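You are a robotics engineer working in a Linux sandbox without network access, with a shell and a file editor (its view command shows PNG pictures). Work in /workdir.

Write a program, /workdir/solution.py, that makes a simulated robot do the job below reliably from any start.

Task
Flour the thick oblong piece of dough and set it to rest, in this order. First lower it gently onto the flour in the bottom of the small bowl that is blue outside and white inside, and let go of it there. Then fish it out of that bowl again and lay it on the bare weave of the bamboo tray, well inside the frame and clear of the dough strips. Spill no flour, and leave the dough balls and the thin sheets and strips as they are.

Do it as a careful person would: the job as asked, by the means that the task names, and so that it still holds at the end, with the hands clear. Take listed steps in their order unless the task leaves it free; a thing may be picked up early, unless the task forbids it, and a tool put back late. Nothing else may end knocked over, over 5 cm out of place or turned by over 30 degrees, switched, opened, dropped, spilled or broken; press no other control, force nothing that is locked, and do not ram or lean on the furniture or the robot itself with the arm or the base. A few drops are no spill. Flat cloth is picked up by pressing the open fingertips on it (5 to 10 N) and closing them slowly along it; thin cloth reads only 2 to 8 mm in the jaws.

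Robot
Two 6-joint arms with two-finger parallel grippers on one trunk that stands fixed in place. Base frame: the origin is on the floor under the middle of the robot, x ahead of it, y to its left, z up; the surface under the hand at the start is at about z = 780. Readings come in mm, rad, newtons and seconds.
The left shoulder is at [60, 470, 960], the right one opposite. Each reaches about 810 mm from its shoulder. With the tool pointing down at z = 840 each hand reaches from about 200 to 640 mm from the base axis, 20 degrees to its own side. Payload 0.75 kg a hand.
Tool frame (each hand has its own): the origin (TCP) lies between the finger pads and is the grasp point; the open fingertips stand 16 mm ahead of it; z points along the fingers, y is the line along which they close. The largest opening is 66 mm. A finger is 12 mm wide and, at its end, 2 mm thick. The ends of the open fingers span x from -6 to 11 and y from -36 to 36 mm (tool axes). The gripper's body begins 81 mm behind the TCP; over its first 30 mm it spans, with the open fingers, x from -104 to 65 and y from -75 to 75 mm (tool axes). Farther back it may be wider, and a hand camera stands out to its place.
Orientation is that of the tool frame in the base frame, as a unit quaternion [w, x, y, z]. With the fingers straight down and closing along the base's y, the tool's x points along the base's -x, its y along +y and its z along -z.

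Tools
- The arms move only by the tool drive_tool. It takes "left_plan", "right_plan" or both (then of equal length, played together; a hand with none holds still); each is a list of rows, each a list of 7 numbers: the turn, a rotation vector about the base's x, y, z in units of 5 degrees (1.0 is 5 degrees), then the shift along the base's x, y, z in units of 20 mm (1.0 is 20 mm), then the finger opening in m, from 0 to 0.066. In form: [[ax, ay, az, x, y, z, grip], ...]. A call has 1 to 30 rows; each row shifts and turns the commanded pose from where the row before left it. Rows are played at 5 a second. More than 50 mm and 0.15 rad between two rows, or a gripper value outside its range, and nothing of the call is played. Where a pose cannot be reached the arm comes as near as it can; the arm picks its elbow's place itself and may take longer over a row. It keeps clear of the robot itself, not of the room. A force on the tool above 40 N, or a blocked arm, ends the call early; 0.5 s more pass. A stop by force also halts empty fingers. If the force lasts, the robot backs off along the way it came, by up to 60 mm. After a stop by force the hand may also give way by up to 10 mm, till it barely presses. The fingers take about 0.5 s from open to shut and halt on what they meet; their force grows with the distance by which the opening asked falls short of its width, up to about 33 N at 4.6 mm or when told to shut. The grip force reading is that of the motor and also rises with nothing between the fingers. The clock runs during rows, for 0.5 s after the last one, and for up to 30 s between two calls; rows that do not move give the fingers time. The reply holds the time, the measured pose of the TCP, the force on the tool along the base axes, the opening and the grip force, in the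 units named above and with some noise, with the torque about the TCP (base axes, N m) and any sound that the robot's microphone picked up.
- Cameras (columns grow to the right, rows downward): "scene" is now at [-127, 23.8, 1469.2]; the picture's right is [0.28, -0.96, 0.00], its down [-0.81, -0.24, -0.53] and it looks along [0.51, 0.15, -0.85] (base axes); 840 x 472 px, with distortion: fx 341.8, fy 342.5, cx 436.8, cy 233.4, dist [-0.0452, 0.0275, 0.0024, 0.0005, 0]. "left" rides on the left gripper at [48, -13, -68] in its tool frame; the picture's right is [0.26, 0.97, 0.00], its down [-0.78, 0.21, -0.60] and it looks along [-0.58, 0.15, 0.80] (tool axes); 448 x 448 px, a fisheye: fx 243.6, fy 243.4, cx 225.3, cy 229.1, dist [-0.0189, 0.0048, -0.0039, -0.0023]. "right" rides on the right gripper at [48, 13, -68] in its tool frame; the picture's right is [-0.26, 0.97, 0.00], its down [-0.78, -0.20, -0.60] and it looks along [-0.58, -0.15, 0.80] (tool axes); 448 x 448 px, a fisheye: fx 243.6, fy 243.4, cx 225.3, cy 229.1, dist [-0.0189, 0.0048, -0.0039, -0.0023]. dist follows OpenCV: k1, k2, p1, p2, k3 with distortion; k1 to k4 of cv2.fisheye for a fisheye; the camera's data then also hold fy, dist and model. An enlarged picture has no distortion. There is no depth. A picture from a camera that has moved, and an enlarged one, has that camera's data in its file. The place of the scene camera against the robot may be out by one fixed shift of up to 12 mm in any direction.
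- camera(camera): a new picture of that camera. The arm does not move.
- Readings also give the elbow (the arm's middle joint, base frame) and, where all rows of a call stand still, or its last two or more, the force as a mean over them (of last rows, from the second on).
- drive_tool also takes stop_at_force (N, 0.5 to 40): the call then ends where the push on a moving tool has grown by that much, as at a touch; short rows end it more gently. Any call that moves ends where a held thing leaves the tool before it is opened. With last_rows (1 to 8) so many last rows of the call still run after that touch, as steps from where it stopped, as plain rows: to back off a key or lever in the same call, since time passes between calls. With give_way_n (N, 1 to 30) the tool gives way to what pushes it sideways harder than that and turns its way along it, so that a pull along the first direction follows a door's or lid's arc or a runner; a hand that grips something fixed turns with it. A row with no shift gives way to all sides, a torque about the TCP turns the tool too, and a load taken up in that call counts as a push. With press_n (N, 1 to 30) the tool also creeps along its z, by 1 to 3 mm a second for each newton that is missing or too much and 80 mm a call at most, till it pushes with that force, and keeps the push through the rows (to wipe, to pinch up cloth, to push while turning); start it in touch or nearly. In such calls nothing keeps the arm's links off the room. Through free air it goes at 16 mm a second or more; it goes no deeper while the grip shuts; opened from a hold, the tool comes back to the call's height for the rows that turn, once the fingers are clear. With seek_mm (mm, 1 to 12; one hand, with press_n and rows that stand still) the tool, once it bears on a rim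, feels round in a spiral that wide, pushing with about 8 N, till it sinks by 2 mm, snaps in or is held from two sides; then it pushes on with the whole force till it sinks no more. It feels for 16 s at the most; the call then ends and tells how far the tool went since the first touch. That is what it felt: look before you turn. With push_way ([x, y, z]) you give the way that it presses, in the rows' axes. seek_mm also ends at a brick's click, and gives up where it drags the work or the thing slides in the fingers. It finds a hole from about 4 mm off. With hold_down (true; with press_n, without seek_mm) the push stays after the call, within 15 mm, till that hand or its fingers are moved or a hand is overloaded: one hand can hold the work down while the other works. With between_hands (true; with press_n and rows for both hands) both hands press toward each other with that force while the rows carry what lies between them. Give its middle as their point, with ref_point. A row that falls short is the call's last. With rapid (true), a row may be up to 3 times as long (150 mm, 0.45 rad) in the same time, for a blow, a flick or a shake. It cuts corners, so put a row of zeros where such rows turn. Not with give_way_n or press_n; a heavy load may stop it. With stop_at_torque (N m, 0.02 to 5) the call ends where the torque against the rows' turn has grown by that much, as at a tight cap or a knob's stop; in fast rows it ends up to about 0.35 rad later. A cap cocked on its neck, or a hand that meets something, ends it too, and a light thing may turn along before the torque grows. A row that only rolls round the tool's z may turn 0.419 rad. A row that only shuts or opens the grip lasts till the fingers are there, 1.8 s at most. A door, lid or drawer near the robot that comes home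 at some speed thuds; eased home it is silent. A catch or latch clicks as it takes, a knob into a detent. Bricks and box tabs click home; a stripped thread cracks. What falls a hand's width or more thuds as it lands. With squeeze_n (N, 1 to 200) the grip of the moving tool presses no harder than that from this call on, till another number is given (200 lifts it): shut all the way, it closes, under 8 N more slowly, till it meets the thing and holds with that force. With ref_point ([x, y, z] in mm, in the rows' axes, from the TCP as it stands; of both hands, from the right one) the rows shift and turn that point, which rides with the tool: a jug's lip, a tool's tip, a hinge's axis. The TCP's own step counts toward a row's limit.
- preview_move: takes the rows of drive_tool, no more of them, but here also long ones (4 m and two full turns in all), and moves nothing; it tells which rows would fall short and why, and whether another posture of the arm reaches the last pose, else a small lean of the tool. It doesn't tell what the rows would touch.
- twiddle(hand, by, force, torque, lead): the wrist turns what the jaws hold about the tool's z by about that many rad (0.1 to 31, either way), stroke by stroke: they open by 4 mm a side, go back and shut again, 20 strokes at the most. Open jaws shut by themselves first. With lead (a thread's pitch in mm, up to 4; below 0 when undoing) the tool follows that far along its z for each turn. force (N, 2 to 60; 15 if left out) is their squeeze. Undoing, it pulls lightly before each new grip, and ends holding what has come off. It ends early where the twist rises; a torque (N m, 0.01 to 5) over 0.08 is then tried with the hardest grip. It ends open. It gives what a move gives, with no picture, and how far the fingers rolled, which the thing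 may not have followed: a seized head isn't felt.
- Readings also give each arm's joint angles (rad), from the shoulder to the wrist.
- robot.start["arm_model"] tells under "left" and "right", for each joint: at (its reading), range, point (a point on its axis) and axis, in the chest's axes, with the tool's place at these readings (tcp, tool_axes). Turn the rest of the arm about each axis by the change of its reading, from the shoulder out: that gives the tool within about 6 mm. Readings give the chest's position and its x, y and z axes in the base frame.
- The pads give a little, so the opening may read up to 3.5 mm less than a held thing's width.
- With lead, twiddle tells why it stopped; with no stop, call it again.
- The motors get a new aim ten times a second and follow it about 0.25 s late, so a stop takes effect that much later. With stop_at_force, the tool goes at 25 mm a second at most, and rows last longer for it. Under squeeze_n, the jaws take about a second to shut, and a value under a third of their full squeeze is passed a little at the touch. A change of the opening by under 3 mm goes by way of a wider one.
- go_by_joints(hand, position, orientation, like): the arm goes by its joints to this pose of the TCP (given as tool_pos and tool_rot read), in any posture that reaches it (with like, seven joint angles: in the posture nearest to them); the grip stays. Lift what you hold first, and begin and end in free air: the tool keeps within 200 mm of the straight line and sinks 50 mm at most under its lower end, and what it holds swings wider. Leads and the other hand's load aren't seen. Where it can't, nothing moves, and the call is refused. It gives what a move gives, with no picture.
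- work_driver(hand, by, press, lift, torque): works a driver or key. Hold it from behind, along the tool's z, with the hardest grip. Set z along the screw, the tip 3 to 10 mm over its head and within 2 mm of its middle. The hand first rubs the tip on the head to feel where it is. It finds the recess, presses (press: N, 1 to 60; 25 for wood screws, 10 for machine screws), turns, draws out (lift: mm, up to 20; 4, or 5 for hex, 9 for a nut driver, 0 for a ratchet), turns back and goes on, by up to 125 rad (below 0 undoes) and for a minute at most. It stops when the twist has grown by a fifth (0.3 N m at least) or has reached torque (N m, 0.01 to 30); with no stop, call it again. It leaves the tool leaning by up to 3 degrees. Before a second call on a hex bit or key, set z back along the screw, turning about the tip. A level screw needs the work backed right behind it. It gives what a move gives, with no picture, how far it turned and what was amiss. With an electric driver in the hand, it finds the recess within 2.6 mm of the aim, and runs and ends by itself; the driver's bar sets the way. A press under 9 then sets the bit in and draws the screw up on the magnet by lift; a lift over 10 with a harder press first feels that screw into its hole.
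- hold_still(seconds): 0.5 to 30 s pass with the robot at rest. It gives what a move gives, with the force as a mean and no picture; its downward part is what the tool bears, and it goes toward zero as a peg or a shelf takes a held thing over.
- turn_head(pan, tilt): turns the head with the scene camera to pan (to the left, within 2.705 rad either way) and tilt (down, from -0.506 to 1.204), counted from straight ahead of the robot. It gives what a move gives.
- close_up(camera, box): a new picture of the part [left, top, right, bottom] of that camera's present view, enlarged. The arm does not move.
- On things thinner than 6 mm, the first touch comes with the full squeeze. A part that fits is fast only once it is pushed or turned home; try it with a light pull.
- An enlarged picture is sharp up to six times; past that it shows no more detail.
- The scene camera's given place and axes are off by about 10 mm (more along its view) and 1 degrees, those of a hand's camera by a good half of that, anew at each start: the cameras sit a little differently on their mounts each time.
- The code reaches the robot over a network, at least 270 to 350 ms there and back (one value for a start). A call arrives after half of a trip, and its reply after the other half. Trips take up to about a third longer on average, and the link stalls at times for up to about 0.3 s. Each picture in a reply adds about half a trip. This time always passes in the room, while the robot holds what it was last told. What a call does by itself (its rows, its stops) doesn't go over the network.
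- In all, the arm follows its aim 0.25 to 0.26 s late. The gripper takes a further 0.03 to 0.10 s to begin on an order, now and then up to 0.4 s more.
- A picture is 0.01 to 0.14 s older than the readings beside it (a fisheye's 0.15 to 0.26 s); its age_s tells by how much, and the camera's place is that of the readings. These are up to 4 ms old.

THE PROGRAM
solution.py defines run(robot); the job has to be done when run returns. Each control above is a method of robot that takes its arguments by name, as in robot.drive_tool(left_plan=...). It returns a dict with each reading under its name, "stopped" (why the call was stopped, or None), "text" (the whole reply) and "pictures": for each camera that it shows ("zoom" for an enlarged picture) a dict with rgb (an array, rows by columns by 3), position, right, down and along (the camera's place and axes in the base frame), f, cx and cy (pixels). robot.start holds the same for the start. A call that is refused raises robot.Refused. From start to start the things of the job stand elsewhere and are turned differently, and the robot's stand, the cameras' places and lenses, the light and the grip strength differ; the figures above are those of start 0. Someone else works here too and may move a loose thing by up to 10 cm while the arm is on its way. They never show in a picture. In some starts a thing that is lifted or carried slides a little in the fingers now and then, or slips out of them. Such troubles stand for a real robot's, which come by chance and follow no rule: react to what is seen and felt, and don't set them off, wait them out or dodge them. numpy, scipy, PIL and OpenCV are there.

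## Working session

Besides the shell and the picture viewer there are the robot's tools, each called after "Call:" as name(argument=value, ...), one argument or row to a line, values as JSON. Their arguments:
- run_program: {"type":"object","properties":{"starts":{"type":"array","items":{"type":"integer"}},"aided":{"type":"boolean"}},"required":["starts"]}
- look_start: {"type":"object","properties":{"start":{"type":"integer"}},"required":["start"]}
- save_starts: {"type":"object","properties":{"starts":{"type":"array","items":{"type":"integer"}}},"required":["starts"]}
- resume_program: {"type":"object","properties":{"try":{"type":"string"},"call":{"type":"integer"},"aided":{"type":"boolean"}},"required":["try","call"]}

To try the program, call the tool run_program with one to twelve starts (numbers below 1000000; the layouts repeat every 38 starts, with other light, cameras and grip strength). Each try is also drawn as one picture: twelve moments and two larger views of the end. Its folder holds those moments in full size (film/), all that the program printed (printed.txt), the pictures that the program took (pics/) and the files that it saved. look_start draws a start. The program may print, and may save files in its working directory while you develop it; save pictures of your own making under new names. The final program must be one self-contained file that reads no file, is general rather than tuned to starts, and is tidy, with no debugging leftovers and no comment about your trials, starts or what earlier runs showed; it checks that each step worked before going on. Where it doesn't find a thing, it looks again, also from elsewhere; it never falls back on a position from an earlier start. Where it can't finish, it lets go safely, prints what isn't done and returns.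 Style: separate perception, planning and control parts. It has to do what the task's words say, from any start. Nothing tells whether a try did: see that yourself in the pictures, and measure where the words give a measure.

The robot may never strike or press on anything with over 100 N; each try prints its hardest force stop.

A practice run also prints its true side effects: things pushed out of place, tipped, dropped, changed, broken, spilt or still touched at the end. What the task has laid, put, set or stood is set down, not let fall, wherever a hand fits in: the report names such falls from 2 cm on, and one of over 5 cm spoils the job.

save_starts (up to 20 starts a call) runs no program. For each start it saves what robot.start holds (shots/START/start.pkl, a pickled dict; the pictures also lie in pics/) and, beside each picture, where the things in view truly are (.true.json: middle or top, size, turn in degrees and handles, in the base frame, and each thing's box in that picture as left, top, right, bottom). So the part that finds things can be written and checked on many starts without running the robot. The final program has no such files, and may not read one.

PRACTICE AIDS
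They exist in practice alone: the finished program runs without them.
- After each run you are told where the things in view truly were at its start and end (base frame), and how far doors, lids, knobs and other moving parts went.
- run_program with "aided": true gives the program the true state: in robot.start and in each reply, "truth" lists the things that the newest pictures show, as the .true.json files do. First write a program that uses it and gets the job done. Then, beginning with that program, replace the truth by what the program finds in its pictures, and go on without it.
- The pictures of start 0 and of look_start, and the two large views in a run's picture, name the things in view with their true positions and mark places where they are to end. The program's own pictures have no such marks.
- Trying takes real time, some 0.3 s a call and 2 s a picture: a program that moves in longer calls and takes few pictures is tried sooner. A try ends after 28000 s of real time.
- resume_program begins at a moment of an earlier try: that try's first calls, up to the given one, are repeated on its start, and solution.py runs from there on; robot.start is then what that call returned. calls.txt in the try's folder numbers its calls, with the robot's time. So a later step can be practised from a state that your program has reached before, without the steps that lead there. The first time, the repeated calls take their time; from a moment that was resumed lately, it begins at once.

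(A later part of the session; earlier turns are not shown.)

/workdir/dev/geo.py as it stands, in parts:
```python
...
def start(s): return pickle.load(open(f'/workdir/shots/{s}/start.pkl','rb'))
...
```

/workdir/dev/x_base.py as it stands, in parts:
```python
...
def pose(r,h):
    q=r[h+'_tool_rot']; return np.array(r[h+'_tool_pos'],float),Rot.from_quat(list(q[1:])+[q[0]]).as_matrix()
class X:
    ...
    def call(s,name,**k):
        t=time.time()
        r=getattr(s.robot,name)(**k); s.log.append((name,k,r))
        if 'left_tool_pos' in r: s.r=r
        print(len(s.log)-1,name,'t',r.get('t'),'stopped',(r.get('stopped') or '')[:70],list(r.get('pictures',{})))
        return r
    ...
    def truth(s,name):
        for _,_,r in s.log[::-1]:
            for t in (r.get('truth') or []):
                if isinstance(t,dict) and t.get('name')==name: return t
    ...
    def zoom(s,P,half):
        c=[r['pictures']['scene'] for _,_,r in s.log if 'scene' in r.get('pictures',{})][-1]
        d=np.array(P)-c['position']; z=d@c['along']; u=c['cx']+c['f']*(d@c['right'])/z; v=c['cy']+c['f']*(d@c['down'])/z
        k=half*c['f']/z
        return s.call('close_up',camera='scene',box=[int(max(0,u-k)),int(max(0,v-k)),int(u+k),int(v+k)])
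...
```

Call:
run_program(
  starts=[2,9],
  aided=true,
)

```text
start 2: the program ran to its end; ended at 39 s after 31 calls; force stops 0; side effects: none; picture: runs/009_start2/film.png
truly, at the start (base frame, mm): flattened dough piece middle [427.0, -265.0, 784.0]; cereal bowl middle [328.0, -4.0, 814.0], turned -60.0 degrees; bamboo tray middle [730.0, 373.0, 796.0], turned -90.0 degrees; floury dough bowl middle [608.0, 8.0, 827.0], turned -90.0 degrees; dough lump middle [616.0, 24.0, 827.0]
truly, at the end (base frame, mm): flattened dough piece middle [427.0, -265.0, 784.0]; cereal bowl middle [322.0, 3.0, 814.0], turned -74.0 degrees; bamboo tray middle [730.0, 373.0, 796.0], turned -90.0 degrees; purple spatula middle [522.0, -346.0, 784.0], turned -151.0 degrees; dough sheet middle [676.0, -335.0, 782.0]; floury dough bowl middle [608.0, 8.0, 827.0], turned -90.0 degrees; dough lump middle [616.0, 24.0, 827.0]; pasta machine crank middle [503.0, -545.0, 871.0], turned to -0.0 degrees (shut 0.0, open 360.0); dough sheet middle [740.0, -335.0, 782.0]; plain roller middle [566.0, -598.0, 880.0], turned to -0.0 degrees (shut 0.0, open 360.0); dough sheet middle [804.0, -326.0, 782.0]; right wide noodle roller middle [562.0, -666.0, 887.0], turned to 0.0 degrees (shut 0.0, open 360.0); left fine noodle roller middle [561.0, -685.0, 887.0], turned to 0.0 degrees (shut 0.0, open 360.0)
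truly, parts that move: pasta machine crank turns from 0 (shut) to 360 (open) degrees: -0 at the start, -0 to -0 on the way, -0 at the end; plain roller turns from 0 (shut) to 360 (open) degrees: -0 at the start, -0 to -0 on the way, -0 at the end; right wide noodle roller turns from 0 (shut) to 360 (open) degrees: 0 at the start, 0 to 0 on the way, 0 at the end; left fine noodle roller turns from 0 (shut) to 360 (open) degrees: 0 at the start, 0 to 0 on the way, 0 at the end
 1.4 -18.4  -6.5  -6.9   5.6] [ -2.2   0.1 -17.4  -3.7  -7.7  -2.9] [-13.6, -8.8, -1.5]
30 10.3 [ -0.7   1.4 -16.4  -4.5  -2.9  -0.4] [ -3.2   2.1 -15.4  -2.7  -3.7  -1.9] [-14.1, -8.2, -2.0]
40 11.5 [  0.3   2.4 -16.4  -2.5  -1.9   3.6] [ -3.2   4.1 -13.4  -7.7  -6.7  -3.9] [-14.3, -9.5, -1.1]
50 12.6 [ -0.7  -0.6 -17.4  -6.5  -2.9   1.6] [ -4.2   3.1 -11.4  -5.7  -0.7  -2.9] [-14.7, -9.7, -2.7]
50 13.6 [  0.3  -0.6 -15.4  -6.5  -2.9   1.6] [ -4.2   3.1 -11.4  -5.7   1.3  -0.9] [-13.4, -9.0, -1.5]
40 14.6 [ 3.3  9.4 -5.4  3.5  3.1  4.6] [ 2.8 13.1  0.6  3.3 11.3  7.1] [-1.4, 0.5, 2.2]
30 15.7 [ 5.3 19.4  4.6  0.5 11.1  0.6] [-0.2 23.1  3.6  4.3  5.3 -0.9] [10.2, 6.0, 1.8]
20 16.7 [ 3.3 29.4  3.6  7.5  7.1  0.6] [ 1.8 33.1 -0.4  2.3  1.3  4.1] [13.9, 9.3, -0.1]
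10 17.9 [ 2.3 39.4  5.6  6.5  7.1  3.6] [ 0.8 41.1  4.6  3.3  7.3  2.1] [16.4, 10.0, -1.8]
0 19.5 [ 3.3 49.4  4.6  8.5  3.1  1.6] [ 1.8 42.1  5.6  8.3  5.3  0.1] [11.5, 7.0, -3.2]
-10 20.5 [ 5.3 48.4  7.6  4.5  4.1  7.6] [ 3.8 38.1  1.6  6.3  1.3  6.1] [14.9, 9.3, -1.8]
-20 21.6 [ 4.3 48.4  8.6  5.5 11.1  1.6] [ 4.8 38.1  4.6  2.3  8.3  6.1] [15.7, 9.1, -1.7]
-30 22.6 [ 5.3 47.4  8.6  1.5 10.1  8.6] [ 2.8 37.1  5.6  8.3  9.3 -1.9] [17.0, 9.5, -2.3]
-40 23.7 [ 7.3 49.4  7.6  1.5  8.1  6.6] [ 5.8 33.1  0.6  1.3  5.3  3.1] [15.9, 8.2, 0.1]
-40 24.7 [ 7.3 47.4  7.6  1.5  8.1  6.6] [ 3.8 33.1 -1.4  1.3  5.3  1.1] [13.9, 8.8, -0.6]
-40 25.7 [ 7.3 47.4  7.6  1.5  8.1  6.6] [ 3.8 33.1 -1.4  1.3  5.3  1.1] [13.2, 7.0, -1.2]
-30 26.8 [-1.7 37.4 -3.4 -1.5 -4.9 -3.4] [ -1.2  22.1 -11.4  -0.7  -0.7   0.1] [-2.9, -2.6, -6.1]
-20 27.9 [ -4.7  27.4 -13.4   0.5  -7.9   0.6] [  4.8  12.1 -12.4  -6.7  -3.7   4.1] [-11.0, -6.5, -4.4]
-10 29.0 [ -1.7  17.4 -16.4  -2.5  -7.9   0.6] [ -0.2   2.1 -17.4  -4.7  -8.7  -0.9] [-14.5, -8.2, -1.4]
0 30.6 [ -3.7   7.4 -12.4  -3.5  -3.9  -5.4] [ -3.2   4.1 -15.4   2.3  -4.7  -5.9] [-14.8, -9.7, -1.3]
10 31.6 [ -2.7   4.4 -12.4  -5.5  -3.9   3.6] [ -2.2   3.1 -14.4  -1.7  -6.7  -1.9] [-14.5, -9.6, -2.2]
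20 32.7 [ -0.7   3.4 -11.4  -3.5  -4.9   0.6] [ -2.2   3.1 -14.4  -3.7  -5.7  -4.9] [-13.6, -9.6, -1.5]
120 34.3 [ -2.7   0.4 -15.4  -3.5  -1.9  -3.4] [ -6.2   3.1 -13.4  -7.7  -4.7  -2.9] [-14.0, -10.5, -1.8]
0 36.0 [ 3.3 44.4 -0.4  4.5  8.1  6.6] [ 3.8 41.1 12.6  4.3 14.3  3.1] [15.1, 9.3, -0.1]
-120 37.6 [ 1.3 41.4 -1.4  4.5  4.1  2.6] [-0.2 38.1  3.6  7.3  5.3 -0.9] [16.0, 7.4, -0.8]
0 39.2 [-3.7  5.4 -9.4 -2.5 -0.9 -9.4] [ -3.2   0.1 -22.4  -5.7 -13.7  -3.9] [-14.6, -8.0, -2.0]

start 9: the program ran to its end; ended at 41 s after 31 calls; force stops 0; side effects: none; picture: runs/009_start9/film.png
truly, at the start (base frame, mm): flattened dough piece middle [427.0, -265.0, 784.0]; cereal bowl middle [322.0, 58.0, 814.0], turned -89.0 degrees; bamboo tray middle [730.0, 373.0, 796.0], turned -90.0 degrees; floury dough bowl middle [608.0, 8.0, 827.0], turned -90.0 degrees; dough lump middle [616.0, 24.0, 827.0]; purple spatula middle [522.0, -346.0, 784.0], turned -151.0 degrees
truly, at the end (base frame, mm): flattened dough piece middle [427.0, -265.0, 784.0]; cereal bowl middle [322.0, 58.0, 814.0], turned -89.0 degrees; bamboo tray middle [730.0, 373.0, 796.0], turned -90.0 degrees; purple spatula middle [522.0, -346.0, 784.0], turned -151.0 degrees; floury dough bowl middle [608.0, 8.0, 827.0], turned -90.0 degrees; dough sheet middle [676.0, -335.0, 782.0]; dough lump middle [616.0, 24.0, 827.0]; pasta machine crank middle [503.0, -545.0, 871.0], turned to -0.0 degrees (shut 0.0, open 360.0); dough sheet middle [740.0, -335.0, 782.0]; plain roller middle [566.0, -598.0, 880.0], turned to -0.0 degrees (shut 0.0, open 360.0); dough sheet middle [804.0, -326.0, 782.0]; left wide noodle roller middle [563.0, -649.0, 887.0], turned to 0.0 degrees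 (shut 0.0, open 360.0); right wide noodle roller middle [562.0, -666.0, 887.0], turned to 0.0 degrees (shut 0.0, open 360.0); left fine noodle roller middle [561.0, -685.0, 887.0], turned to 0.0 degrees (shut 0.0, open 360.0)
truly, parts that move: pasta machine crank turns from 0 (shut) to 360 (open) degrees: -0 at the start, -0 to -0 on the way, -0 at the end; thickness dial turns from 0 (shut) to 270 (open) degrees: 45 at the start, 45 to 45 on the way, 45 at the end; right wide noodle roller turns from 0 (shut) to 360 (open) degrees: 0 at the start, 0 to 0 on the way, 0 at the end; plain roller turns from 0 (shut) to 360 (open) degrees: -0 at the start, -0 to -0 on the way, -0 at the end; left wide noodle roller turns from 0 (shut) to 360 (open) degrees: 0 at the start, 0 to 0 on the way, 0 at the end; left fine noodle roller turns from 0 (shut) to 360 (open) degrees: 0 at the start, 0 to 0 on the way, 0 at the end
8]
20 9.7 [ -0.6   2.  -15.4  -1.6  -7.3  -4.5] [ -2.4  18.6 -15.7  -8.9  -6.6   1.8] [-4.8, -3.8, -4.8]
30 10.8 [ -0.6   1.  -18.4  -2.6  -4.3   2.5] [ -1.4   8.6 -14.7  -6.9  -6.6  -1.2] [-12.8, -8.0, -3.2]
40 11.9 [ -1.6   3.  -14.4  -5.6  -4.3  -0.5] [ -4.4   1.6 -18.7  -2.9 -10.6  -9.2] [-14.4, -9.1, -2.4]
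50 12.9 [ -0.6   7.  -12.4  -6.6  -2.3  -5.5] [ -7.4   4.6 -14.7   0.1  -3.6  -8.2] [-14.1, -10.4, -1.7]
50 14.0 [ -0.6   7.  -10.4  -5.6  -0.3  -5.5] [ -6.4   4.6 -12.7   0.1  -3.6  -8.2] [-13.8, -9.3, -1.2]
40 15.1 [ 2.4 19.   1.6  4.4  6.7 -2.5] [ 0.6 14.6 -0.7  6.1  6.4  1.8] [-5.2, -2.2, 0.9]
30 16.2 [ 1.4 29.   0.6  4.4  0.7  2.5] [ 3.6 24.6  9.3 -0.9  9.4  4.8] [8.0, 5.8, 3.2]
20 17.3 [ 1.4 39.   0.6  7.4 -0.3  3.5] [ 1.6 34.6  5.3  5.1  9.4  3.8] [13.9, 9.4, -0.6]
10 18.4 [ 4.4 47.   1.6  1.4  6.7  5.5] [ 2.6 44.6  6.3 -0.9  8.4  4.8] [16.1, 9.5, -2.0]
0 20.1 [ 2.4 48.   2.6  4.4  4.7  6.5] [ 3.6 41.6  4.3  1.1  8.4  0.8] [15.4, 8.8, -1.7]
-10 21.2 [ 5.4 49.   5.6  2.4  7.7  7.5] [ 3.6 41.6  4.3  2.1  9.4  5.8] [16.7, 9.4, -2.1]
-20 22.3 [ 4.4 47.   5.6  0.4  8.7  1.5] [ 4.6 35.6 -6.7  0.1 -1.6  3.8] [16.6, 9.3, -2.3]
-30 23.4 [ 2.4 43.  -2.4  5.4 -0.3  3.5] [ 3.6 35.6 -3.7  3.1  3.4  6.8] [17.1, 9.4, -1.6]
-40 24.5 [ 0.4 48.   6.6  8.4  5.7 -4.5] [ 1.6 34.6 -0.7  8.1  4.4  0.8] [16.2, 10.1, -1.5]
-40 25.6 [ 0.4 48.   2.6  8.4  4.7 -4.5] [ 1.6 34.6 -2.7  8.1  4.4 -0.2] [15.3, 9.0, -1.8]
-40 26.7 [ 0.4 46.   2.6  8.4  4.7 -4.5] [ 1.6 34.6 -4.7  8.1  2.4 -0.2] [14.4, 8.9, -1.7]
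-30 27.8 [-4.6 36.  -5.4 -0.6  1.7 -9.5] [  0.6  22.6 -14.7  -3.9  -3.6   1.8] [1.2, -0.1, -5.2]
-20 29.0 [-2.6 26.  -8.4 -3.6 -1.3  0.5] [ -4.4  12.6 -15.7   0.1  -1.6  -5.2] [-9.5, -6.0, -5.9]
-10 30.1 [-1.6 14.  -6.4 -4.6  3.7 -2.5] [ -2.4   2.6 -16.7  -0.9  -2.6  -8.2] [-13.0, -8.0, -3.4]
0 31.9 [ -3.6   6.  -12.4  -2.6  -4.3  -2.5] [ -3.4   1.6 -11.7  -5.9   1.4  -2.2] [-14.8, -8.9, -2.0]
10 33.0 [ -0.6   5.  -14.4  -5.6  -5.3  -1.5] [ -4.4   0.6 -14.7  -3.9  -0.6  -3.2] [-13.9, -9.4, -1.8]
20 34.1 [  1.4   7.  -11.4  -8.6  -5.3   5.5] [ 1.6  2.6 -8.7 -8.9 -1.6  5.8] [-15.5, -8.7, -2.3]
120 35.8 [  0.4   5.  -12.4  -3.6  -5.3  -1.5] [ -2.4   5.6 -12.7  -7.9  -5.6  -2.2] [-13.8, -10.7, -0.4]
0 37.5 [ 7.4 45.  -0.4  2.4  4.7  9.5] [ 0.6 43.6  6.3  6.1  8.4 -0.2] [16.3, 10.1, -2.2]
-120 39.2 [ 3.4 48.  12.6  7.4 12.7  2.5] [ 1.6 43.6  5.3  6.1  2.4  2.8] [16.9, 7.8, -1.0]
0 40.9 [ 2.4  8.  -2.4 -2.6  4.7 -2.5] [ -3.4  -1.4 -14.7  -0.9  -2.6  -7.2] [-14.4, -9.0, -1.5]
```

```bash
cd /workdir; cat runs/009_start2/printed.txt | cut -c1-180; head -5 runs/010_start9/printed.txt
```

```text
1 go_by_joints t 1.7 stopped  []
    right p [ 426.2 -263.6  898.5] err [-0.8  1.4 -1.5] rot [-0.2  0.4  0.4] F [4.5, 3.1, 4.7] gap 66.1 0.0 [0.513, 0.319, 0.0, 1.693, 0.002, 1.136, 2.075]
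2 go_by_joints t 3.9 stopped  []
    left p [351.  101.6 899.5] err [ 1.   1.6 -0.5] rot [ 0.2  0.3 -0.4] F [1.7, -1.8, 6.7] gap 66.1 0.1 [0.901, 0.466, 0.0, 1.45, 0.002, 1.229, 2.464]
.08, 0.35, 0.01]
right_finger_gap: 66.1
right_finger_force: 0.0
right_joint angles: [0.513, 0.319, 0.0, 1.695, -0.002, 1.136, 2.082]
right_elbow: [188.6, -394.2, 1225.4]
chest position: [-0.0, 0.0, 960.2]
chest axes: [[1.0, 0.0, 0.0], [0.0, 1.0, 0.0], [0.0, 0.0, 1.0]]
head pan, tilt: [-0.185, 1.004]
0 5.5 [ 0.3  2.4 -0.4 -2.5  1.1  1.6] [ 3.8  7.1  2.6 -2.7  3.3  3.1] [5.3, 2.5, 4.6]
0 7.2 [ 0.3  2.4 -2.4 -2.5  1.1  1.6] [ 3.8  7.1  0.6 -2.7  2.3  3.1] [4.3, 2.6, 4.0]
10 8.2 [ -2.7  -0.6 -12.4  -1.5  -8.9  -5.4] [-2.2  3.1 -9.4 -0.7 -0.7  0.1] [-13.1, -9.5, -1.8]
20 9.2 [  1.3   1.4 -18.4  -6.5  -6.9   5.6] [ -2.2   0.1 -17.4  -3.7  -7.7  -2.9] [-13.6, -8.8, -1.5]
30 10.3 [ -0.7   1.4 -16.4  -4.5  -2.9  -0.4] [ -3.2   2.1 -15.4  -2.7  -3.7  -1.9] [-14.1, -8.2, -2.0]
40 11.5 [  0.3   2.4 -16.4  -2.5  -1.9   3.6] [ -3.2   4.1 -13.4  -7.7  -6.7  -3.9] [-14.3, -9.5, -1.1]
50 12.6 [ -0.7  -0.6 -17.4  -6.5  -2.9   1.6] [ -4.2   3.1 -11.4  -5.7  -0.7  -2.9] [-14.7, -9.7, -2.7]
50 13.6 [  0.3  -0.6 -15.4  -6.5  -2.9   1.6] [ -4.2   3.1 -11.4  -5.7   1.3  -0.9] [-13.4, -9.0, -1.5]
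40 14.6 [ 3.3  9.4 -5.4  3.5  3.1  4.6] [ 2.8 13.1  0.6  3.3 11.3  7.1] [-1.4, 0.5, 2.2]
30 15.7 [ 5.3 19.4  4.6  0.5 11.1  0.6] [-0.2 23.1  3.6  4.3  5.3 -0.9] [10.2, 6.0, 1.8]
20 16.7 [ 3.3 29.4  3.6  7.5  7.1  0.6] [ 1.8 33.1 -0.4  2.3  1.3  4.1] [13.9, 9.3, -0.1]
10 17.9 [ 2.3 39.4  5.6  6.5  7.1  3.6] [ 0.8 41.1  4.6  3.3  7.3  2.1] [16.4, 10.0, -1.8]
0 19.5 [ 3.3 49.4  4.6  8.5  3.1  1.6] [ 1.8 42.1  5.6  8.3  5.3  0.1] [11.5, 7.0, -3.2]
-10 20.5 [ 5.3 48.4  7.6  4.5  4.1  7.6] [ 3.8 38.1  1.6  6.3  1.3  6.1] [14.9, 9.3, -1.8]
-20 21.6 [ 4.3 48.4  8.6  5.5 11.1  1.6] [ 4.8 38.1  4.6  2.3  8.3  6.1] [15.7, 9.1, -1.7]
-30 22.6 [ 5.3 47.4  8.6  1.5 10.1  8.6] [ 2.8 37.1  5.6  8.3  9.3 -1.9] [17.0, 9.5, -2.3]
-40 23.7 [ 7.3 49.4  7.6  1.5  8.1  6.6] [ 5.8 33.1  0.6  1.3  5.3  3.1] [15.9, 8.2, 0.1]
-40 24.7 [ 7.3 47.4  7.6  1.5  8.1  6.6] [ 3.8 33.1 -1.4  1.3  5.3  1.1] [13.9, 8.8, -0.6]
-40 25.7 [ 7.3 47.4  7.6  1.5  8.1  6.6] [ 3.8 33.1 -1.4  1.3  5.3  1.1] [13.2, 7.0, -1.2]
-30 26.8 [-1.7 37.4 -3.4 -1.5 -4.9 -3.4] [ -1.2  22.1 -11.4  -0.7  -0.7   0.1] [-2.9, -2.6, -6.1]
-20 27.9 [ -4.7  27.4 -13.4   0.5  -7.9   0.6] [  4.8  12.1 -12.4  -6.7  -3.7   4.1] [-11.0, -6.5, -4.4]
-10 29.0 [ -1.7  17.4 -16.4  -2.5  -7.9   0.6] [ -0.2   2.1 -17.4  -4.7  -8.7  -0.9] [-14.5, -8.2, -1.4]
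0 30.6 [ -3.7   7.4 -12.4  -3.5  -3.9  -5.4] [ -3.2   4.1 -15.4   2.3  -4.7  -5.9] [-14.8, -9.7, -1.3]
10 31.6 [ -2.7   4.4 -12.4  -5.5  -3.9   3.6] [ -2.2   3.1 -14.4  -1.7  -6.7  -1.9] [-14.5, -9.6, -2.2]
20 32.7 [ -0.7   3.4 -11.4  -3.5  -4.9   0.6] [ -2.2   3.1 -14.4  -3.7  -5.7  -4.9] [-13.6, -9.6, -1.5]
120 34.3 [ -2.7   0.4 -15.4  -3.5  -1.9  -3.4] [ -6.2   3.1 -13.4  -7.7  -4.7  -2.9] [-14.0, -10.5, -1.8]
0 36.0 [ 3.3 44.4 -0.4  4.5  8.1  6.6] [ 3.8 41.1 12.6  4.3 14.3  3.1] [15.1, 9.3, -0.1]
-120 37.6 [ 1.3 41.4 -1.4  4.5  4.1  2.6] [-0.2 38.1  3.6  7.3  5.3 -0.9] [16.0, 7.4, -0.8]
0 39.2 [-3.7  5.4 -9.4 -2.5 -0.9 -9.4] [ -3.2   0.1 -22.4  -5.7 -13.7  -3.9] [-14.6, -8.0, -2.0]head: cannot open 'runs/010_start9/printed.txt' for reading: No such file or directory
```

```bash
cd /workdir; mkdir -p src; cat > src/a_head.py <<'E'
"""Flour the thick piece of dough in the small bowl and lay it on the bamboo tray.

Lengths are in mm and angles in rad, in the robot's base frame, unless noted.
"""
import cv2
import numpy as np
from scipy import ndimage
from scipy.optimize import least_squares, minimize
from scipy.spatial.transform import Rotation

TABLE_Z = 780.0
UP = np.array([0.0, 0.0, 1.0])

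FULL_GAP = 66.0          # widest opening of the jaws
TIP_AHEAD = 16.0         # fingertips ahead of the TCP


# ======================================================================
# Geometry
# ======================================================================

def rotation(vector):
    return cv2.Rodrigues(np.asarray(vector, float))[0]


def rotation_vector(matrix):
    return cv2.Rodrigues(matrix)[0].ravel()


def wrap(angle, period=2 * np.pi):
    return (angle + period / 2) % period - period / 2


def direction(angle):
    return np.array([np.cos(angle), np.sin(angle)])


def bearing(vector):
    return float(np.arctan2(vector[1], vector[0]))


def at_height(xy, z):
    xy = np.asarray(xy, float)[..., :2]
    return np.concatenate([xy, np.full(xy.shape[:-1] + (1,), float(z))], -1)


def tool_axes(heading, lean=0.0):
    """Fingers down, the tool's x along the heading, and the fingers leaning towards it."""
    return rotation(UP * heading) @ np.diag([1.0, -1.0, -1.0]) @ rotation([0.0, lean, 0.0])


def split_axes(axes):
    """Heading and tilt (a level rotation vector) of a tool that points roughly down."""
    axis = np.cross(-UP, axes[:, 2])
    size = np.linalg.norm(axis)
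    tilt = axis * np.arctan2(size, -axes[2, 2]) / max(size, 1e-9)
    return bearing(rotation(-tilt) @ axes[:, 0]), tilt


class Kinematics:
    """One arm's six moving joints, from robot.start["arm_model"]."""

    LEVER = 200.0        # weighs angles against lengths

    def __init__(self, start, side):
        model = start["arm_model"][side]
        chest = np.array(start["chest position"], float)
        axes = np.array(model["axis"], float)
        self.used = np.flatnonzero(np.linalg.norm(axes, axis=1) > 0.5)
        self.axes = axes[self.used] / np.linalg.norm(axes[self.used], axis=1, keepdims=True)
        self.points = np.array(model["point"], float)[self.used] + chest
        self.home = np.array(model["at"], float)[self.used]
        self.limits = np.array(model["range"], float)[self.used]
        self.home_tcp = np.array(model["tcp"], float) + chest
        self.home_axes = Rotation.from_matrix(np.array(model["tool_axes"]).T).as_matrix()
        self.shoulder, elbow, wrist = self.points[[1, 2, 4]]
        self.length = np.linalg.norm(elbow - self.shoulder) + np.linalg.norm(wrist - elbow)
        self.hand_length = np.linalg.norm(self.home_tcp - wrist)

    def forward(self, joints):
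        """TCP, tool axes and Jacobian."""
        turn, shift, axes, points = np.eye(3), np.zeros(3), [], []
        for axis, point, angle in zip(self.axes, self.points, joints - self.home):
            axes.append(turn @ axis)
            points.append(turn @ point + shift)
            step = rotation(axis * angle)
            shift = shift + turn @ (point - step @ point)
            turn = turn @ step
        tcp = turn @ self.home_tcp + shift
        axes = np.array(axes)
        jacobian = np.vstack([np.cross(axes, tcp - np.array(points)).T, axes.T * self.LEVER])
        return tcp, turn @ self.home_axes, jacobian

    def inverse(self, tcp, axes, seed):
        joints = np.array(seed, float)
        for _ in range(40):
            now_tcp, now_axes, jacobian = self.forward(joints)
            miss = np.r_[tcp - now_tcp, self.LEVER * rotation_vector(axes @ now_axes.T)]
            if np.linalg.norm(miss) < 0.05:
                break
            step = np.linalg.solve(jacobian.T @ jacobian + 20 * np.eye(6), jacobian.T @ miss)
            joints = np.clip(joints + step / max(1.0, np.abs(step).max() / 0.3), *self.limits.T)
        return joints

E
cat > dev/arm0.py <<'E'

class Arm0:
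    PLAY = np.array([0.006, 0.042, 0.018, 0.009, 0.011, 0.006])
    def __init__(s,x,side):
        s.x=x; s.side=side; s.kin=Kinematics(x.r,side); s.cmd=pose(x.r,side); s.gap=66.
        s.mid=np.array([0,-0.006,-0.003,0,0,0.]); s.lag=np.zeros(6)
    def q(s): return s.kin.inverse(*pose(s.x.r,s.side),np.array(s.x.r[s.side+'_joint angles'])[s.kin.used])
    def unwrap(s,h,p):
        c=bearing(p-s.kin.shoulder)+np.pi
        return c+wrap(h-c)
    def plan(s,p,R,step=30,gap=None):
        p=np.array(p,float);p0,R0=pose(s.x.r,s.side); h0,t0=split_axes(R0); h1,t1=split_axes(R)
        h0=s.unwrap(h0,p0);h1=s.unwrap(h1,p)
        if gap is not None: s.gap=gap
        n=int(max(1,np.ceil(np.linalg.norm(p-p0)/step),np.ceil(np.hypot(h1-h0,np.linalg.norm(t1-t0))/0.11)))
        q=s.q(); lag=s.kin.inverse(*s.cmd,q)-q; rows=[]; s.q0=q; way=np.zeros(6)
        for k in range(1,n+1):
            f=k/n
            qn=s.kin.inverse(p0+f*(p-p0),rotation(t0+f*(t1-t0))@tool_axes(h0+f*(h1-h0)),q)
            d=qn-q; w=np.clip(np.abs(d)/0.002,0,1)
            way=np.where(d*way>0,way+d,d)
            lag=lag+w*(s.mid+np.sign(d)*s.PLAY/2-lag); q=qn
            cp,cR,_=s.kin.forward(q+lag)
            dp=cp-s.cmd[0];dw=rotation_vector(cR@s.cmd[1].T); m=int(max(1,np.ceil(np.linalg.norm(dp)/48),np.ceil(np.linalg.norm(dw)/0.145)))
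            rows+=[[*map(float,np.degrees(dw)/5/m),*map(float,dp/20/m),s.gap/1000]]*m; s.cmd=(cp,cR)
        s.way=way; s.goal=(p,R)
        return rows
    def after(s):
        q=s.q(); lag=s.kin.inverse(*s.cmd,q)-q
        moved=np.abs(s.way)>0.01
        s.mid=np.where(moved,s.mid+0.8*(lag-np.sign(s.way)*s.PLAY/2-s.mid),s.mid)
        p,R=pose(s.x.r,s.side)
        print('   ',s.side[0],p,'err',p-s.goal[0],'rot',np.degrees(rotation_vector(R@s.goal[1].T)),'way',(np.sign(s.way)*moved).astype(int),'lag',np.round(lag*1000).astype(int),'reach',round(np.linalg.norm(p-200*R[:,2]-s.kin.shoulder)))
        s.x.log[-1][2]['dbg']=dict(side=s.side,way=s.way,lag=lag,q=q,goal=s.goal)
    def go(s,p,R,step=30,gap=None,**k):
        rows=s.plan(p,R,step,gap)
        for i in range(0,len(rows),30): r=s.x.call('drive_tool',**{s.side+'_plan':rows[i:i+30]},**k)
        s.after(); return r
    def tip(s,p,R,**k): return s.go(np.array(p,float)-16*R[:,2],R,**k)
    def pic(s): s.x.call('camera',camera=s.side)
E
cat > dev/x5.py <<'E'
def lean_for(a,xy):
    D=np.linalg.norm(xy[:2]-a.kin.shoulder[:2]); return np.arcsin(max(0,D-594)/216)
def main(x):
    np.set_printoptions(precision=1)
    d=np.array(x.truth('flattened dough piece')['centre']); b=np.array(x.truth('cereal bowl')['centre']); t=np.array(x.truth('bamboo tray')['centre'])
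    L=Arm0(x,'left');Rr=Arm0(x,'right')
    x.call('turn_head',pan=0.1,tilt=0.85)
    L.go([300,600,1050],tool_axes(np.pi)); Rr.go([300,-520,1060],tool_axes(np.pi/2))
    x.call('camera',camera='scene')
    x.zoom(d,130);x.zoom(b,130);x.zoom(t,170); x.zoom([500,100,780],300)
    R=tool_axes(np.pi/2)
    Rr.tip([d[0]-50,d[1]-30,900],R); Rr.pic()
    for z in (880,840,810): Rr.tip([d[0],d[1],z],R,step=12); Rr.pic()
    Rr.tip([d[0],d[1],890],R,step=15); Rr.pic()
    for a in (Rr,L):
        b=np.array(x.truth('cereal bowl')['centre'])
        le=lean_for(a,b); h=bearing(b-a.kin.shoulder)+0.25
        R=tool_axes(h,le) if le>0 else tool_axes(np.pi/2); print('lean',np.degrees(le))
        u=direction(bearing(b-a.kin.shoulder))
        a.tip([*(b[:2]-70*u),910],R,step=25); a.pic()
        for z in (890,860): a.tip([b[0],b[1],z],R,step=12); a.pic()
        x.zoom([b[0],b[1],900],80)
        for g in (46,26): a.tip([b[0],b[1],860],R,gap=g); a.pic()
        a.tip([b[0],b[1],820],R,step=10); a.pic()
        a.tip([b[0],b[1],900],R,step=12)
        if a is Rr: a.tip([330,-330,1000],R,gap=66)
    t=np.array(x.truth('bamboo tray')['centre'])
    L.tip([420,t[1]-40,900],tool_axes(np.pi/2),gap=66); L.pic()
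    p=t+[-80,-20,0]; R=tool_axes(np.pi,-lean_for(L,p))
    for z in (890,830): L.tip([p[0],p[1],z],R,step=20); L.pic()
    L.tip([p[0],p[1],900],R)
    print('\n'*3000)
E
cat src/a_head.py dev/x_base.py dev/arm0.py dev/x5.py > solution.py
```

```text
(no output)
```

Call:
run_program(
  starts=[0,2,8,14,19,28],
  aided=true,
)

```text
start 0: the program ran to its end; ended at 77 s after 54 calls; force stops 0; side effects: none; picture: runs/010_start0/film.png
truly, at the start (base frame, mm): flattened dough piece middle [427.0, -165.0, 784.0]; cereal bowl middle [283.0, 183.0, 814.0], turned -112.0 degrees; bamboo tray middle [730.0, 472.0, 796.0], turned -90.0 degrees; floury dough bowl middle [608.0, 108.0, 827.0], turned -90.0 degrees; dough lump middle [616.0, 124.0, 827.0]; purple spatula middle [522.0, -246.0, 784.0], turned -151.0 degrees
truly, at the end (base frame, mm): flattened dough piece middle [427.0, -165.0, 784.0]; cereal bowl middle [283.0, 183.0, 814.0], turned -112.0 degrees; bamboo tray middle [730.0, 472.0, 796.0], turned -90.0 degrees; rested dough strip middle [852.0, 408.0, 791.0], its own corners [[764.0, 422.0, 790.0], [764.0, 391.0, 791.0], [941.0, 394.0, 791.0], [940.0, 425.0, 791.0]], 100% lying open; rested dough strip middle [863.0, 446.0, 791.0], its own corners [[785.0, 461.0, 790.0], [784.0, 434.0, 791.0], [942.0, 431.0, 791.0], [942.0, 457.0, 791.0]], 100% lying open; pasta machine crank middle [503.0, -445.0, 871.0], turned to -0.0 degrees (shut 0.0, open 360.0); rested dough strip middle [867.0, 370.0, 791.0], its own corners [[793.0, 383.0, 791.0], [793.0, 358.0, 790.0], [942.0, 356.0, 790.0], [942.0, 382.0, 790.0]], 100% lying open; rested dough strip middle [856.0, 332.0, 791.0], its own corners [[774.0, 350.0, 791.0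], [773.0, 321.0, 791.0], [939.0, 314.0, 790.0], [940.0, 343.0, 791.0]], 100% lying open; plain roller middle [566.0, -498.0, 880.0], turned to -0.0 degrees (shut 0.0, open 360.0); dough lump middle [616.0, 124.0, 827.0]; purple spatula middle [522.0, -246.0, 784.0], turned -151.0 degrees; left wide noodle roller middle [563.0, -550.0, 887.0], turned to 0.0 degrees (shut 0.0, open 360.0); rolling pin middle [710.0, 785.0, 808.0], turned 0.0 degrees; floury dough bowl middle [608.0, 108.0, 827.0], turned -90.0 degrees; right wide noodle roller middle [562.0, -567.0, 887.0], turned to 0.0 degrees (shut 0.0, open 360.0); left fine noodle roller middle [561.0, -585.0, 887.0], turned to 0.0 degrees (shut 0.0, open 360.0)
truly, parts that move: pasta machine crank turns from 0 (shut) to 360 (open) degrees: -0 at the start, -0 to -0 on the way, -0 at the end; right wide noodle roller turns from 0 (shut) to 360 (open) degrees: 0 at the start, 0 to 0 on the way, 0 at the end; plain roller turns from 0 (shut) to 360 (open) degrees: -0 at the start, -0 to -0 on the way, -0 at the end; right fine noodle roller turns from 0 (shut) to 360 (open) degrees: 0 at the start, 0 to 0 on the way, 0 at the end; thickness dial turns from 0 (shut) to 270 (open) degrees: 45 at the start, 45 to 45 on the way, 45 at the end; left wide noodle roller turns from 0 (shut) to 360 (open) degrees: 0 at the start, 0 to 0 on the way, 0 at the end; left fine noodle roller turns from 0 (shut) to 360 (open) degrees: 0 at the start, 0 to 0 on the way, 0 at the end

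start 2: the program ran to its end; ended at 76 s after 54 calls; force stops 0; side effects: none; picture: runs/010_start2/film.png
truly, at the start (base frame, mm): flattened dough piece middle [427.0, -265.0, 784.0]; cereal bowl middle [328.0, -4.0, 814.0], turned -60.0 degrees; bamboo tray middle [730.0, 373.0, 796.0], turned -90.0 degrees; floury dough bowl middle [608.0, 8.0, 827.0], turned -90.0 degrees; dough lump middle [616.0, 24.0, 827.0]
truly, at the end (base frame, mm): flattened dough piece middle [427.0, -265.0, 784.0]; cereal bowl middle [328.0, -4.0, 814.0], turned -60.0 degrees; bamboo tray middle [730.0, 373.0, 796.0], turned -90.0 degrees; rested dough strip middle [852.0, 308.0, 791.0], its own corners [[763.0, 322.0, 790.0], [764.0, 292.0, 791.0], [941.0, 294.0, 791.0], [940.0, 325.0, 791.0]], 100% lying open; rested dough strip middle [863.0, 346.0, 791.0], its own corners [[784.0, 361.0, 790.0], [784.0, 335.0, 791.0], [942.0, 331.0, 791.0], [942.0, 358.0, 791.0]], 100% lying open; rested dough strip middle [867.0, 270.0, 791.0], its own corners [[793.0, 284.0, 791.0], [793.0, 258.0, 790.0], [942.0, 257.0, 790.0], [942.0, 282.0, 790.0]], 100% lying open; rested dough strip middle [856.0, 232.0, 791.0], its own corners [[774.0, 250.0, 791.0], [773.0, 221.0, 791.0], [939.0, 214.0, 790.0], [939.0, 243.0, 791.0]], 100% lying open; pasta machine crank middle [503.0, -545.0, 871.0], turned to -0.0 degrees (shut 0.0, open 360.0); purple spatula middle [522.0, -346.0, 784.0], turned -151.0 degrees; dough lump middle [616.0, 24.0, 827.0]; rolling pin middle [710.0, 685.0, 808.0], turned 0.0 degrees; floury dough bowl middle [608.0, 8.0, 827.0], turned -90.0 degrees; dough ball middle [853.0, 61.0, 796.0]; plain roller middle [566.0, -598.0, 880.0],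 turned to -0.0 degrees (shut 0.0, open 360.0); dough ball middle [899.0, 64.0, 796.0]; left wide noodle roller middle [563.0, -649.0, 887.0], turned to 0.0 degrees (shut 0.0, open 360.0)
truly, parts that move: pasta machine crank turns from 0 (shut) to 360 (open) degrees: -0 at the start, -0 to -0 on the way, -0 at the end; plain roller turns from 0 (shut) to 360 (open) degrees: -0 at the start, -0 to -0 on the way, -0 at the end; left wide noodle roller turns from 0 (shut) to 360 (open) degrees: 0 at the start, 0 to 0 on the way, 0 at the end; right wide noodle roller turns from 0 (shut) to 360 (open) degrees: 0 at the start, 0 to 0 on the way, 0 at the end; right fine noodle roller turns from 0 (shut) to 360 (open) degrees: 0 at the start, 0 to 0 on the way, 0 at the end; thickness dial turns from 0 (shut) to 270 (open) degrees: 45 at the start, 45 to 45 on the way, 45 at the end; left fine noodle roller turns from 0 (shut) to 360 (open) degrees: 0 at the start, 0 to 0 on the way, 0 at the end

start 8: the program ran to its end; ended at 81 s after 54 calls; force stops 0; side effects: none; picture: runs/010_start8/film.png
truly, at the start (base frame, mm): flattened dough piece middle [477.0, -215.0, 784.0]; cereal bowl middle [326.0, 125.0, 814.0], turned -133.0 degrees; bamboo tray middle [780.0, 423.0, 796.0], turned -90.0 degrees; floury dough bowl middle [658.0, 58.0, 827.0], turned -90.0 degrees; dough lump middle [666.0, 74.0, 827.0]; purple spatula middle [572.0, -296.0, 784.0], turned -151.0 degrees
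truly, at the end (base frame, mm): flattened dough piece middle [477.0, -215.0, 784.0]; cereal bowl middle [326.0, 125.0, 814.0], turned -133.0 degrees; bamboo tray middle [780.0, 423.0, 796.0], turned -90.0 degrees; rested dough strip middle [902.0, 358.0, 791.0], its own corners [[813.0, 372.0, 790.0], [814.0, 342.0, 791.0], [991.0, 344.0, 791.0], [990.0, 375.0, 791.0]], 100% lying open; rested dough strip middle [913.0, 396.0, 791.0], its own corners [[834.0, 411.0, 790.0], [834.0, 385.0, 791.0], [992.0, 381.0, 791.0], [992.0, 408.0, 791.0]], 100% lying open; rested dough strip middle [917.0, 320.0, 791.0], its own corners [[843.0, 334.0, 791.0], [843.0, 308.0, 790.0], [992.0, 307.0, 790.0], [992.0, 332.0, 790.0]], 100% lying open; rested dough strip middle [906.0, 282.0, 791.0], its own corners [[824.0, 300.0, 791.0], [823.0, 271.0, 791.0], [989.0, 264.0, 790.0], [989.0, 293.0, 791.0]], 100% lying open; pasta machine crank middle [553.0, -495.0, 871.0], turned to -0.0 degrees (shut 0.0, open 360.0); purple spatula middle [572.0, -296.0, 784.0], turned -151.0 degrees; dough lump middle [666.0, 74.0, 827.0]; rolling pin middle [760.0, 735.0, 808.0], turned 0.0 degrees; floury dough bowl middle [658.0, 58.0, 827.0], turned -90.0 degrees; plain roller middle [616.0, -548.0, 880.0], turned to -0.0 degrees (shut 0.0, open 360.0); dough ball middle [903.0, 111.0, 796.0]; left wide noodle roller middle [613.0, -599.0, 887.0], turned to 0.0 degrees (shut 0.0, open 360.0); dough ball middle [949.0, 114.0, 796.0]
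truly, parts that move: pasta machine crank turns from 0 (shut) to 360 (open) degrees: -0 at the start, -0 to -0 on the way, -0 at the end; plain roller turns from 0 (shut) to 360 (open) degrees: -0 at the start, -0 to -0 on the way, -0 at the end; right wide noodle roller turns from 0 (shut) to 360 (open) degrees: 0 at the start, 0 to 0 on the way, 0 at the end; right fine noodle roller turns from 0 (shut) to 360 (open) degrees: 0 at the start, 0 to 0 on the way, 0 at the end; thickness dial turns from 0 (shut) to 270 (open) degrees: 45 at the start, 45 to 45 on the way, 45 at the end; left fine noodle roller turns from 0 (shut) to 360 (open) degrees: 0 at the start, 0 to 0 on the way, 0 at the end; left wide noodle roller turns from 0 (shut) to 360 (open) degrees: 0 at the start, 0 to 0 on the way, 0 at the end

start 14: the program ran to its end; ended at 85 s after 55 calls; force stops 0; side effects: none; picture: runs/010_start14/film.png
truly, at the start (base frame, mm): flattened dough piece middle [427.0, -265.0, 784.0]; cereal bowl middle [361.0, -108.0, 814.0], turned 54.0 degrees; bamboo tray middle [730.0, 372.0, 796.0], turned -90.0 degrees; dough lump middle [616.0, 24.0, 827.0]; floury dough bowl middle [608.0, 8.0, 827.0], turned -90.0 degrees; purple spatula middle [522.0, -346.0, 784.0], turned -151.0 degrees
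truly, at the end (base frame, mm): flattened dough piece middle [427.0, -265.0, 784.0]; cereal bowl middle [361.0, -108.0, 814.0], turned 54.0 degrees; bamboo tray middle [730.0, 372.0, 796.0], turned -90.0 degrees; rested dough strip middle [852.0, 308.0, 791.0], its own corners [[764.0, 322.0, 790.0], [764.0, 291.0, 791.0], [941.0, 294.0, 791.0], [940.0, 325.0, 791.0]], 100% lying open; rested dough strip middle [863.0, 346.0, 791.0], its own corners [[785.0, 361.0, 790.0], [784.0, 334.0, 791.0], [942.0, 331.0, 791.0], [942.0, 357.0, 791.0]], 100% lying open; rested dough strip middle [867.0, 270.0, 791.0], its own corners [[793.0, 283.0, 791.0], [793.0, 258.0, 790.0], [942.0, 256.0, 790.0], [942.0, 282.0, 790.0]], 100% lying open; rested dough strip middle [856.0, 232.0, 791.0], its own corners [[774.0, 250.0, 791.0], [773.0, 221.0, 791.0], [939.0, 214.0, 790.0], [939.0, 243.0, 791.0]], 100% lying open; pasta machine crank middle [503.0, -545.0, 871.0], turned to -0.0 degrees (shut 0.0, open 360.0); purple spatula middle [522.0, -346.0, 784.0], turned -151.0 degrees; dough lump middle [616.0, 24.0, 827.0]; floury dough bowl middle [608.0, 8.0, 827.0], turned -90.0 degrees; rolling pin middle [710.0, 685.0, 808.0], turned 0.0 degrees; dough ball middle [797.0, 55.0, 797.0]; dough ball middle [853.0, 61.0, 796.0]; plain roller middle [566.0, -598.0, 880.0], turned to -0.0 degrees (shut 0.0, open 360.0); dough ball middle [811.0, 7.0, 797.0]
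truly, parts that move: pasta machine crank turns from 0 (shut) to 360 (open) degrees: -0 at the start, -0 to -0 on the way, -0 at the end; plain roller turns from 0 (shut) to 360 (open) degrees: -0 at the start, -0 to -0 on the way, -0 at the end; right wide noodle roller turns from 0 (shut) to 360 (open) degrees: 0 at the start, 0 to 0 on the way, 0 at the end; right fine noodle roller turns from 0 (shut) to 360 (open) degrees: 0 at the start, 0 to 0 on the way, 0 at the end; thickness dial turns from 0 (shut) to 270 (open) degrees: 45 at the start, 45 to 45 on the way, 45 at the end; left fine noodle roller turns from 0 (shut) to 360 (open) degrees: 0 at the start, 0 to 0 on the way, 0 at the end; left wide noodle roller turns from 0 (shut) to 360 (open) degrees: 0 at the start, 0 to 0 on the way, 0 at the end

start 19: the program ran to its end; ended at 79 s after 55 calls; force stops 0; side effects: cereal bowl was pushed out of place; picture: runs/010_start19/film.png
truly, at the start (base frame, mm): flattened dough piece middle [477.0, -265.0, 784.0]; cereal bowl middle [436.0, -109.0, 814.0], turned -1.0 degrees; bamboo tray middle [780.0, 373.0, 796.0], turned -90.0 degrees; purple spatula middle [572.0, -346.0, 784.0], turned -151.0 degrees; floury dough bowl middle [658.0, 8.0, 827.0], turned -90.0 degrees; dough lump middle [666.0, 24.0, 827.0]
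truly, at the end (base frame, mm): flattened dough piece middle [477.0, -265.0, 784.0]; cereal bowl middle [437.0, -37.0, 814.0], turned 16.0 degrees; bamboo tray middle [780.0, 373.0, 796.0], turned -90.0 degrees; rested dough strip middle [902.0, 308.0, 791.0], its own corners [[813.0, 322.0, 790.0], [814.0, 292.0, 791.0], [991.0, 294.0, 791.0], [990.0, 325.0, 791.0]], 100% lying open; rested dough strip middle [913.0, 346.0, 791.0], its own corners [[834.0, 361.0, 790.0], [834.0, 335.0, 791.0], [992.0, 331.0, 791.0], [992.0, 358.0, 791.0]], 100% lying open; rested dough strip middle [917.0, 270.0, 791.0], its own corners [[843.0, 284.0, 791.0], [843.0, 258.0, 790.0], [992.0, 257.0, 790.0], [992.0, 282.0, 790.0]], 100% lying open; rested dough strip middle [906.0, 232.0, 791.0], its own corners [[824.0, 250.0, 791.0], [823.0, 221.0, 791.0], [989.0, 214.0, 790.0], [989.0, 243.0, 791.0]], 100% lying open; pasta machine crank middle [553.0, -545.0, 871.0], turned to -0.0 degrees (shut 0.0, open 360.0); dough lump middle [666.0, 24.0, 827.0]; purple spatula middle [572.0, -346.0, 784.0], turned -151.0 degrees; rolling pin middle [760.0, 685.0, 808.0], turned 0.0 degrees; floury dough bowl middle [658.0, 8.0, 827.0], turned -90.0 degrees; dough ball middle [847.0, 55.0, 797.0]; dough ball middle [903.0, 61.0, 796.0]; dough ball middle [861.0, 7.0, 797.0]; dough ball middle [949.0, 64.0, 796.0]
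truly, parts that move: pasta machine crank turns from 0 (shut) to 360 (open) degrees: -0 at the start, -0 to -0 on the way, -0 at the end; plain roller turns from 0 (shut) to 360 (open) degrees: -0 at the start, -0 to -0 on the way, -0 at the end; right wide noodle roller turns from 0 (shut) to 360 (open) degrees: 0 at the start, 0 to 0 on the way, 0 at the end; right fine noodle roller turns from 0 (shut) to 360 (open) degrees: 0 at the start, 0 to 0 on the way, 0 at the end; thickness dial turns from 0 (shut) to 270 (open) degrees: 45 at the start, 45 to 45 on the way, 45 at the end; left fine noodle roller turns from 0 (shut) to 360 (open) degrees: 0 at the start, 0 to 0 on the way, 0 at the end; left wide noodle roller turns from 0 (shut) to 360 (open) degrees: 0 at the start, 0 to 0 on the way, 0 at the end

start 28: the program ran to its end; ended at 79 s after 54 calls; force stops 0; side effects: none; picture: runs/010_start28/film.png
truly, at the start (base frame, mm): flattened dough piece middle [477.0, -215.0, 784.0]; cereal bowl middle [356.0, -31.0, 814.0], turned -36.0 degrees; bamboo tray middle [738.0, 454.0, 796.0], turned 83.0 degrees; dough lump middle [666.0, 74.0, 827.0]; floury dough bowl middle [658.0, 58.0, 827.0], turned -90.0 degrees; rested dough strip middle [609.0, 497.0, 791.0], its own corners [[685.0, 472.0, 790.0], [689.0, 498.0, 791.0], [533.0, 522.0, 791.0], [529.0, 496.0, 791.0]], 100% lying open; rested dough strip middle [625.0, 534.0, 791.0], its own corners [[711.0, 508.0, 790.0], [714.0, 538.0, 791.0], [539.0, 558.0, 791.0], [536.0, 528.0, 791.0]], 100% lying open
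truly, at the end (base frame, mm): flattened dough piece middle [477.0, -215.0, 784.0]; cereal bowl middle [356.0, -31.0, 814.0], turned -36.0 degrees; bamboo tray middle [738.0, 454.0, 796.0], turned 83.0 degrees; rested dough strip middle [609.0, 497.0, 791.0], its own corners [[685.0, 472.0, 790.0], [689.0, 498.0, 791.0], [533.0, 522.0, 791.0], [529.0, 496.0, 791.0]], 100% lying open; rested dough strip middle [625.0, 534.0, 791.0], its own corners [[711.0, 508.0, 790.0], [714.0, 538.0, 791.0], [539.0, 558.0, 791.0], [536.0, 528.0, 791.0]], 100% lying open; rested dough strip middle [615.0, 573.0, 791.0], its own corners [[687.0, 550.0, 790.0], [690.0, 576.0, 790.0], [543.0, 596.0, 790.0], [540.0, 570.0, 790.0]], 100% lying open; rested dough strip middle [631.0, 610.0, 791.0], its own corners [[710.0, 581.0, 791.0], [715.0, 610.0, 791.0], [551.0, 637.0, 790.0], [547.0, 609.0, 791.0]], 100% lying open; pasta machine crank middle [553.0, -495.0, 871.0], turned to -0.0 degrees (shut 0.0, open 360.0); rolling pin middle [760.0, 735.0, 808.0], turned 0.0 degrees; purple spatula middle [572.0, -296.0, 784.0], turned -151.0 degrees; dough lump middle [666.0, 74.0, 827.0]; floury dough bowl middle [658.0, 58.0, 827.0], turned -90.0 degrees; plain roller middle [616.0, -548.0, 880.0], turned to -0.0 degrees (shut 0.0, open 360.0); dough ball middle [903.0, 111.0, 796.0]; right wide noodle roller middle [612.0, -617.0, 887.0], turned to 0.0 degrees (shut 0.0, open 360.0)
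truly, parts that move: pasta machine crank turns from 0 (shut) to 360 (open) degrees: -0 at the start, -0 to -0 on the way, -0 at the end; plain roller turns from 0 (shut) to 360 (open) degrees: -0 at the start, -0 to -0 on the way, -0 at the end; right wide noodle roller turns from 0 (shut) to 360 (open) degrees: 0 at the start, 0 to 0 on the way, 0 at the end; right fine noodle roller turns from 0 (shut) to 360 (open) degrees: 0 at the start, 0 to 0 on the way, 0 at the end; left wide noodle roller turns from 0 (shut) to 360 (open) degrees: 0 at the start, 0 to 0 on the way, 0 at the end; thickness dial turns from 0 (shut) to 270 (open) degrees: 45 at the start, 45 to 45 on the way, 45 at the end
```

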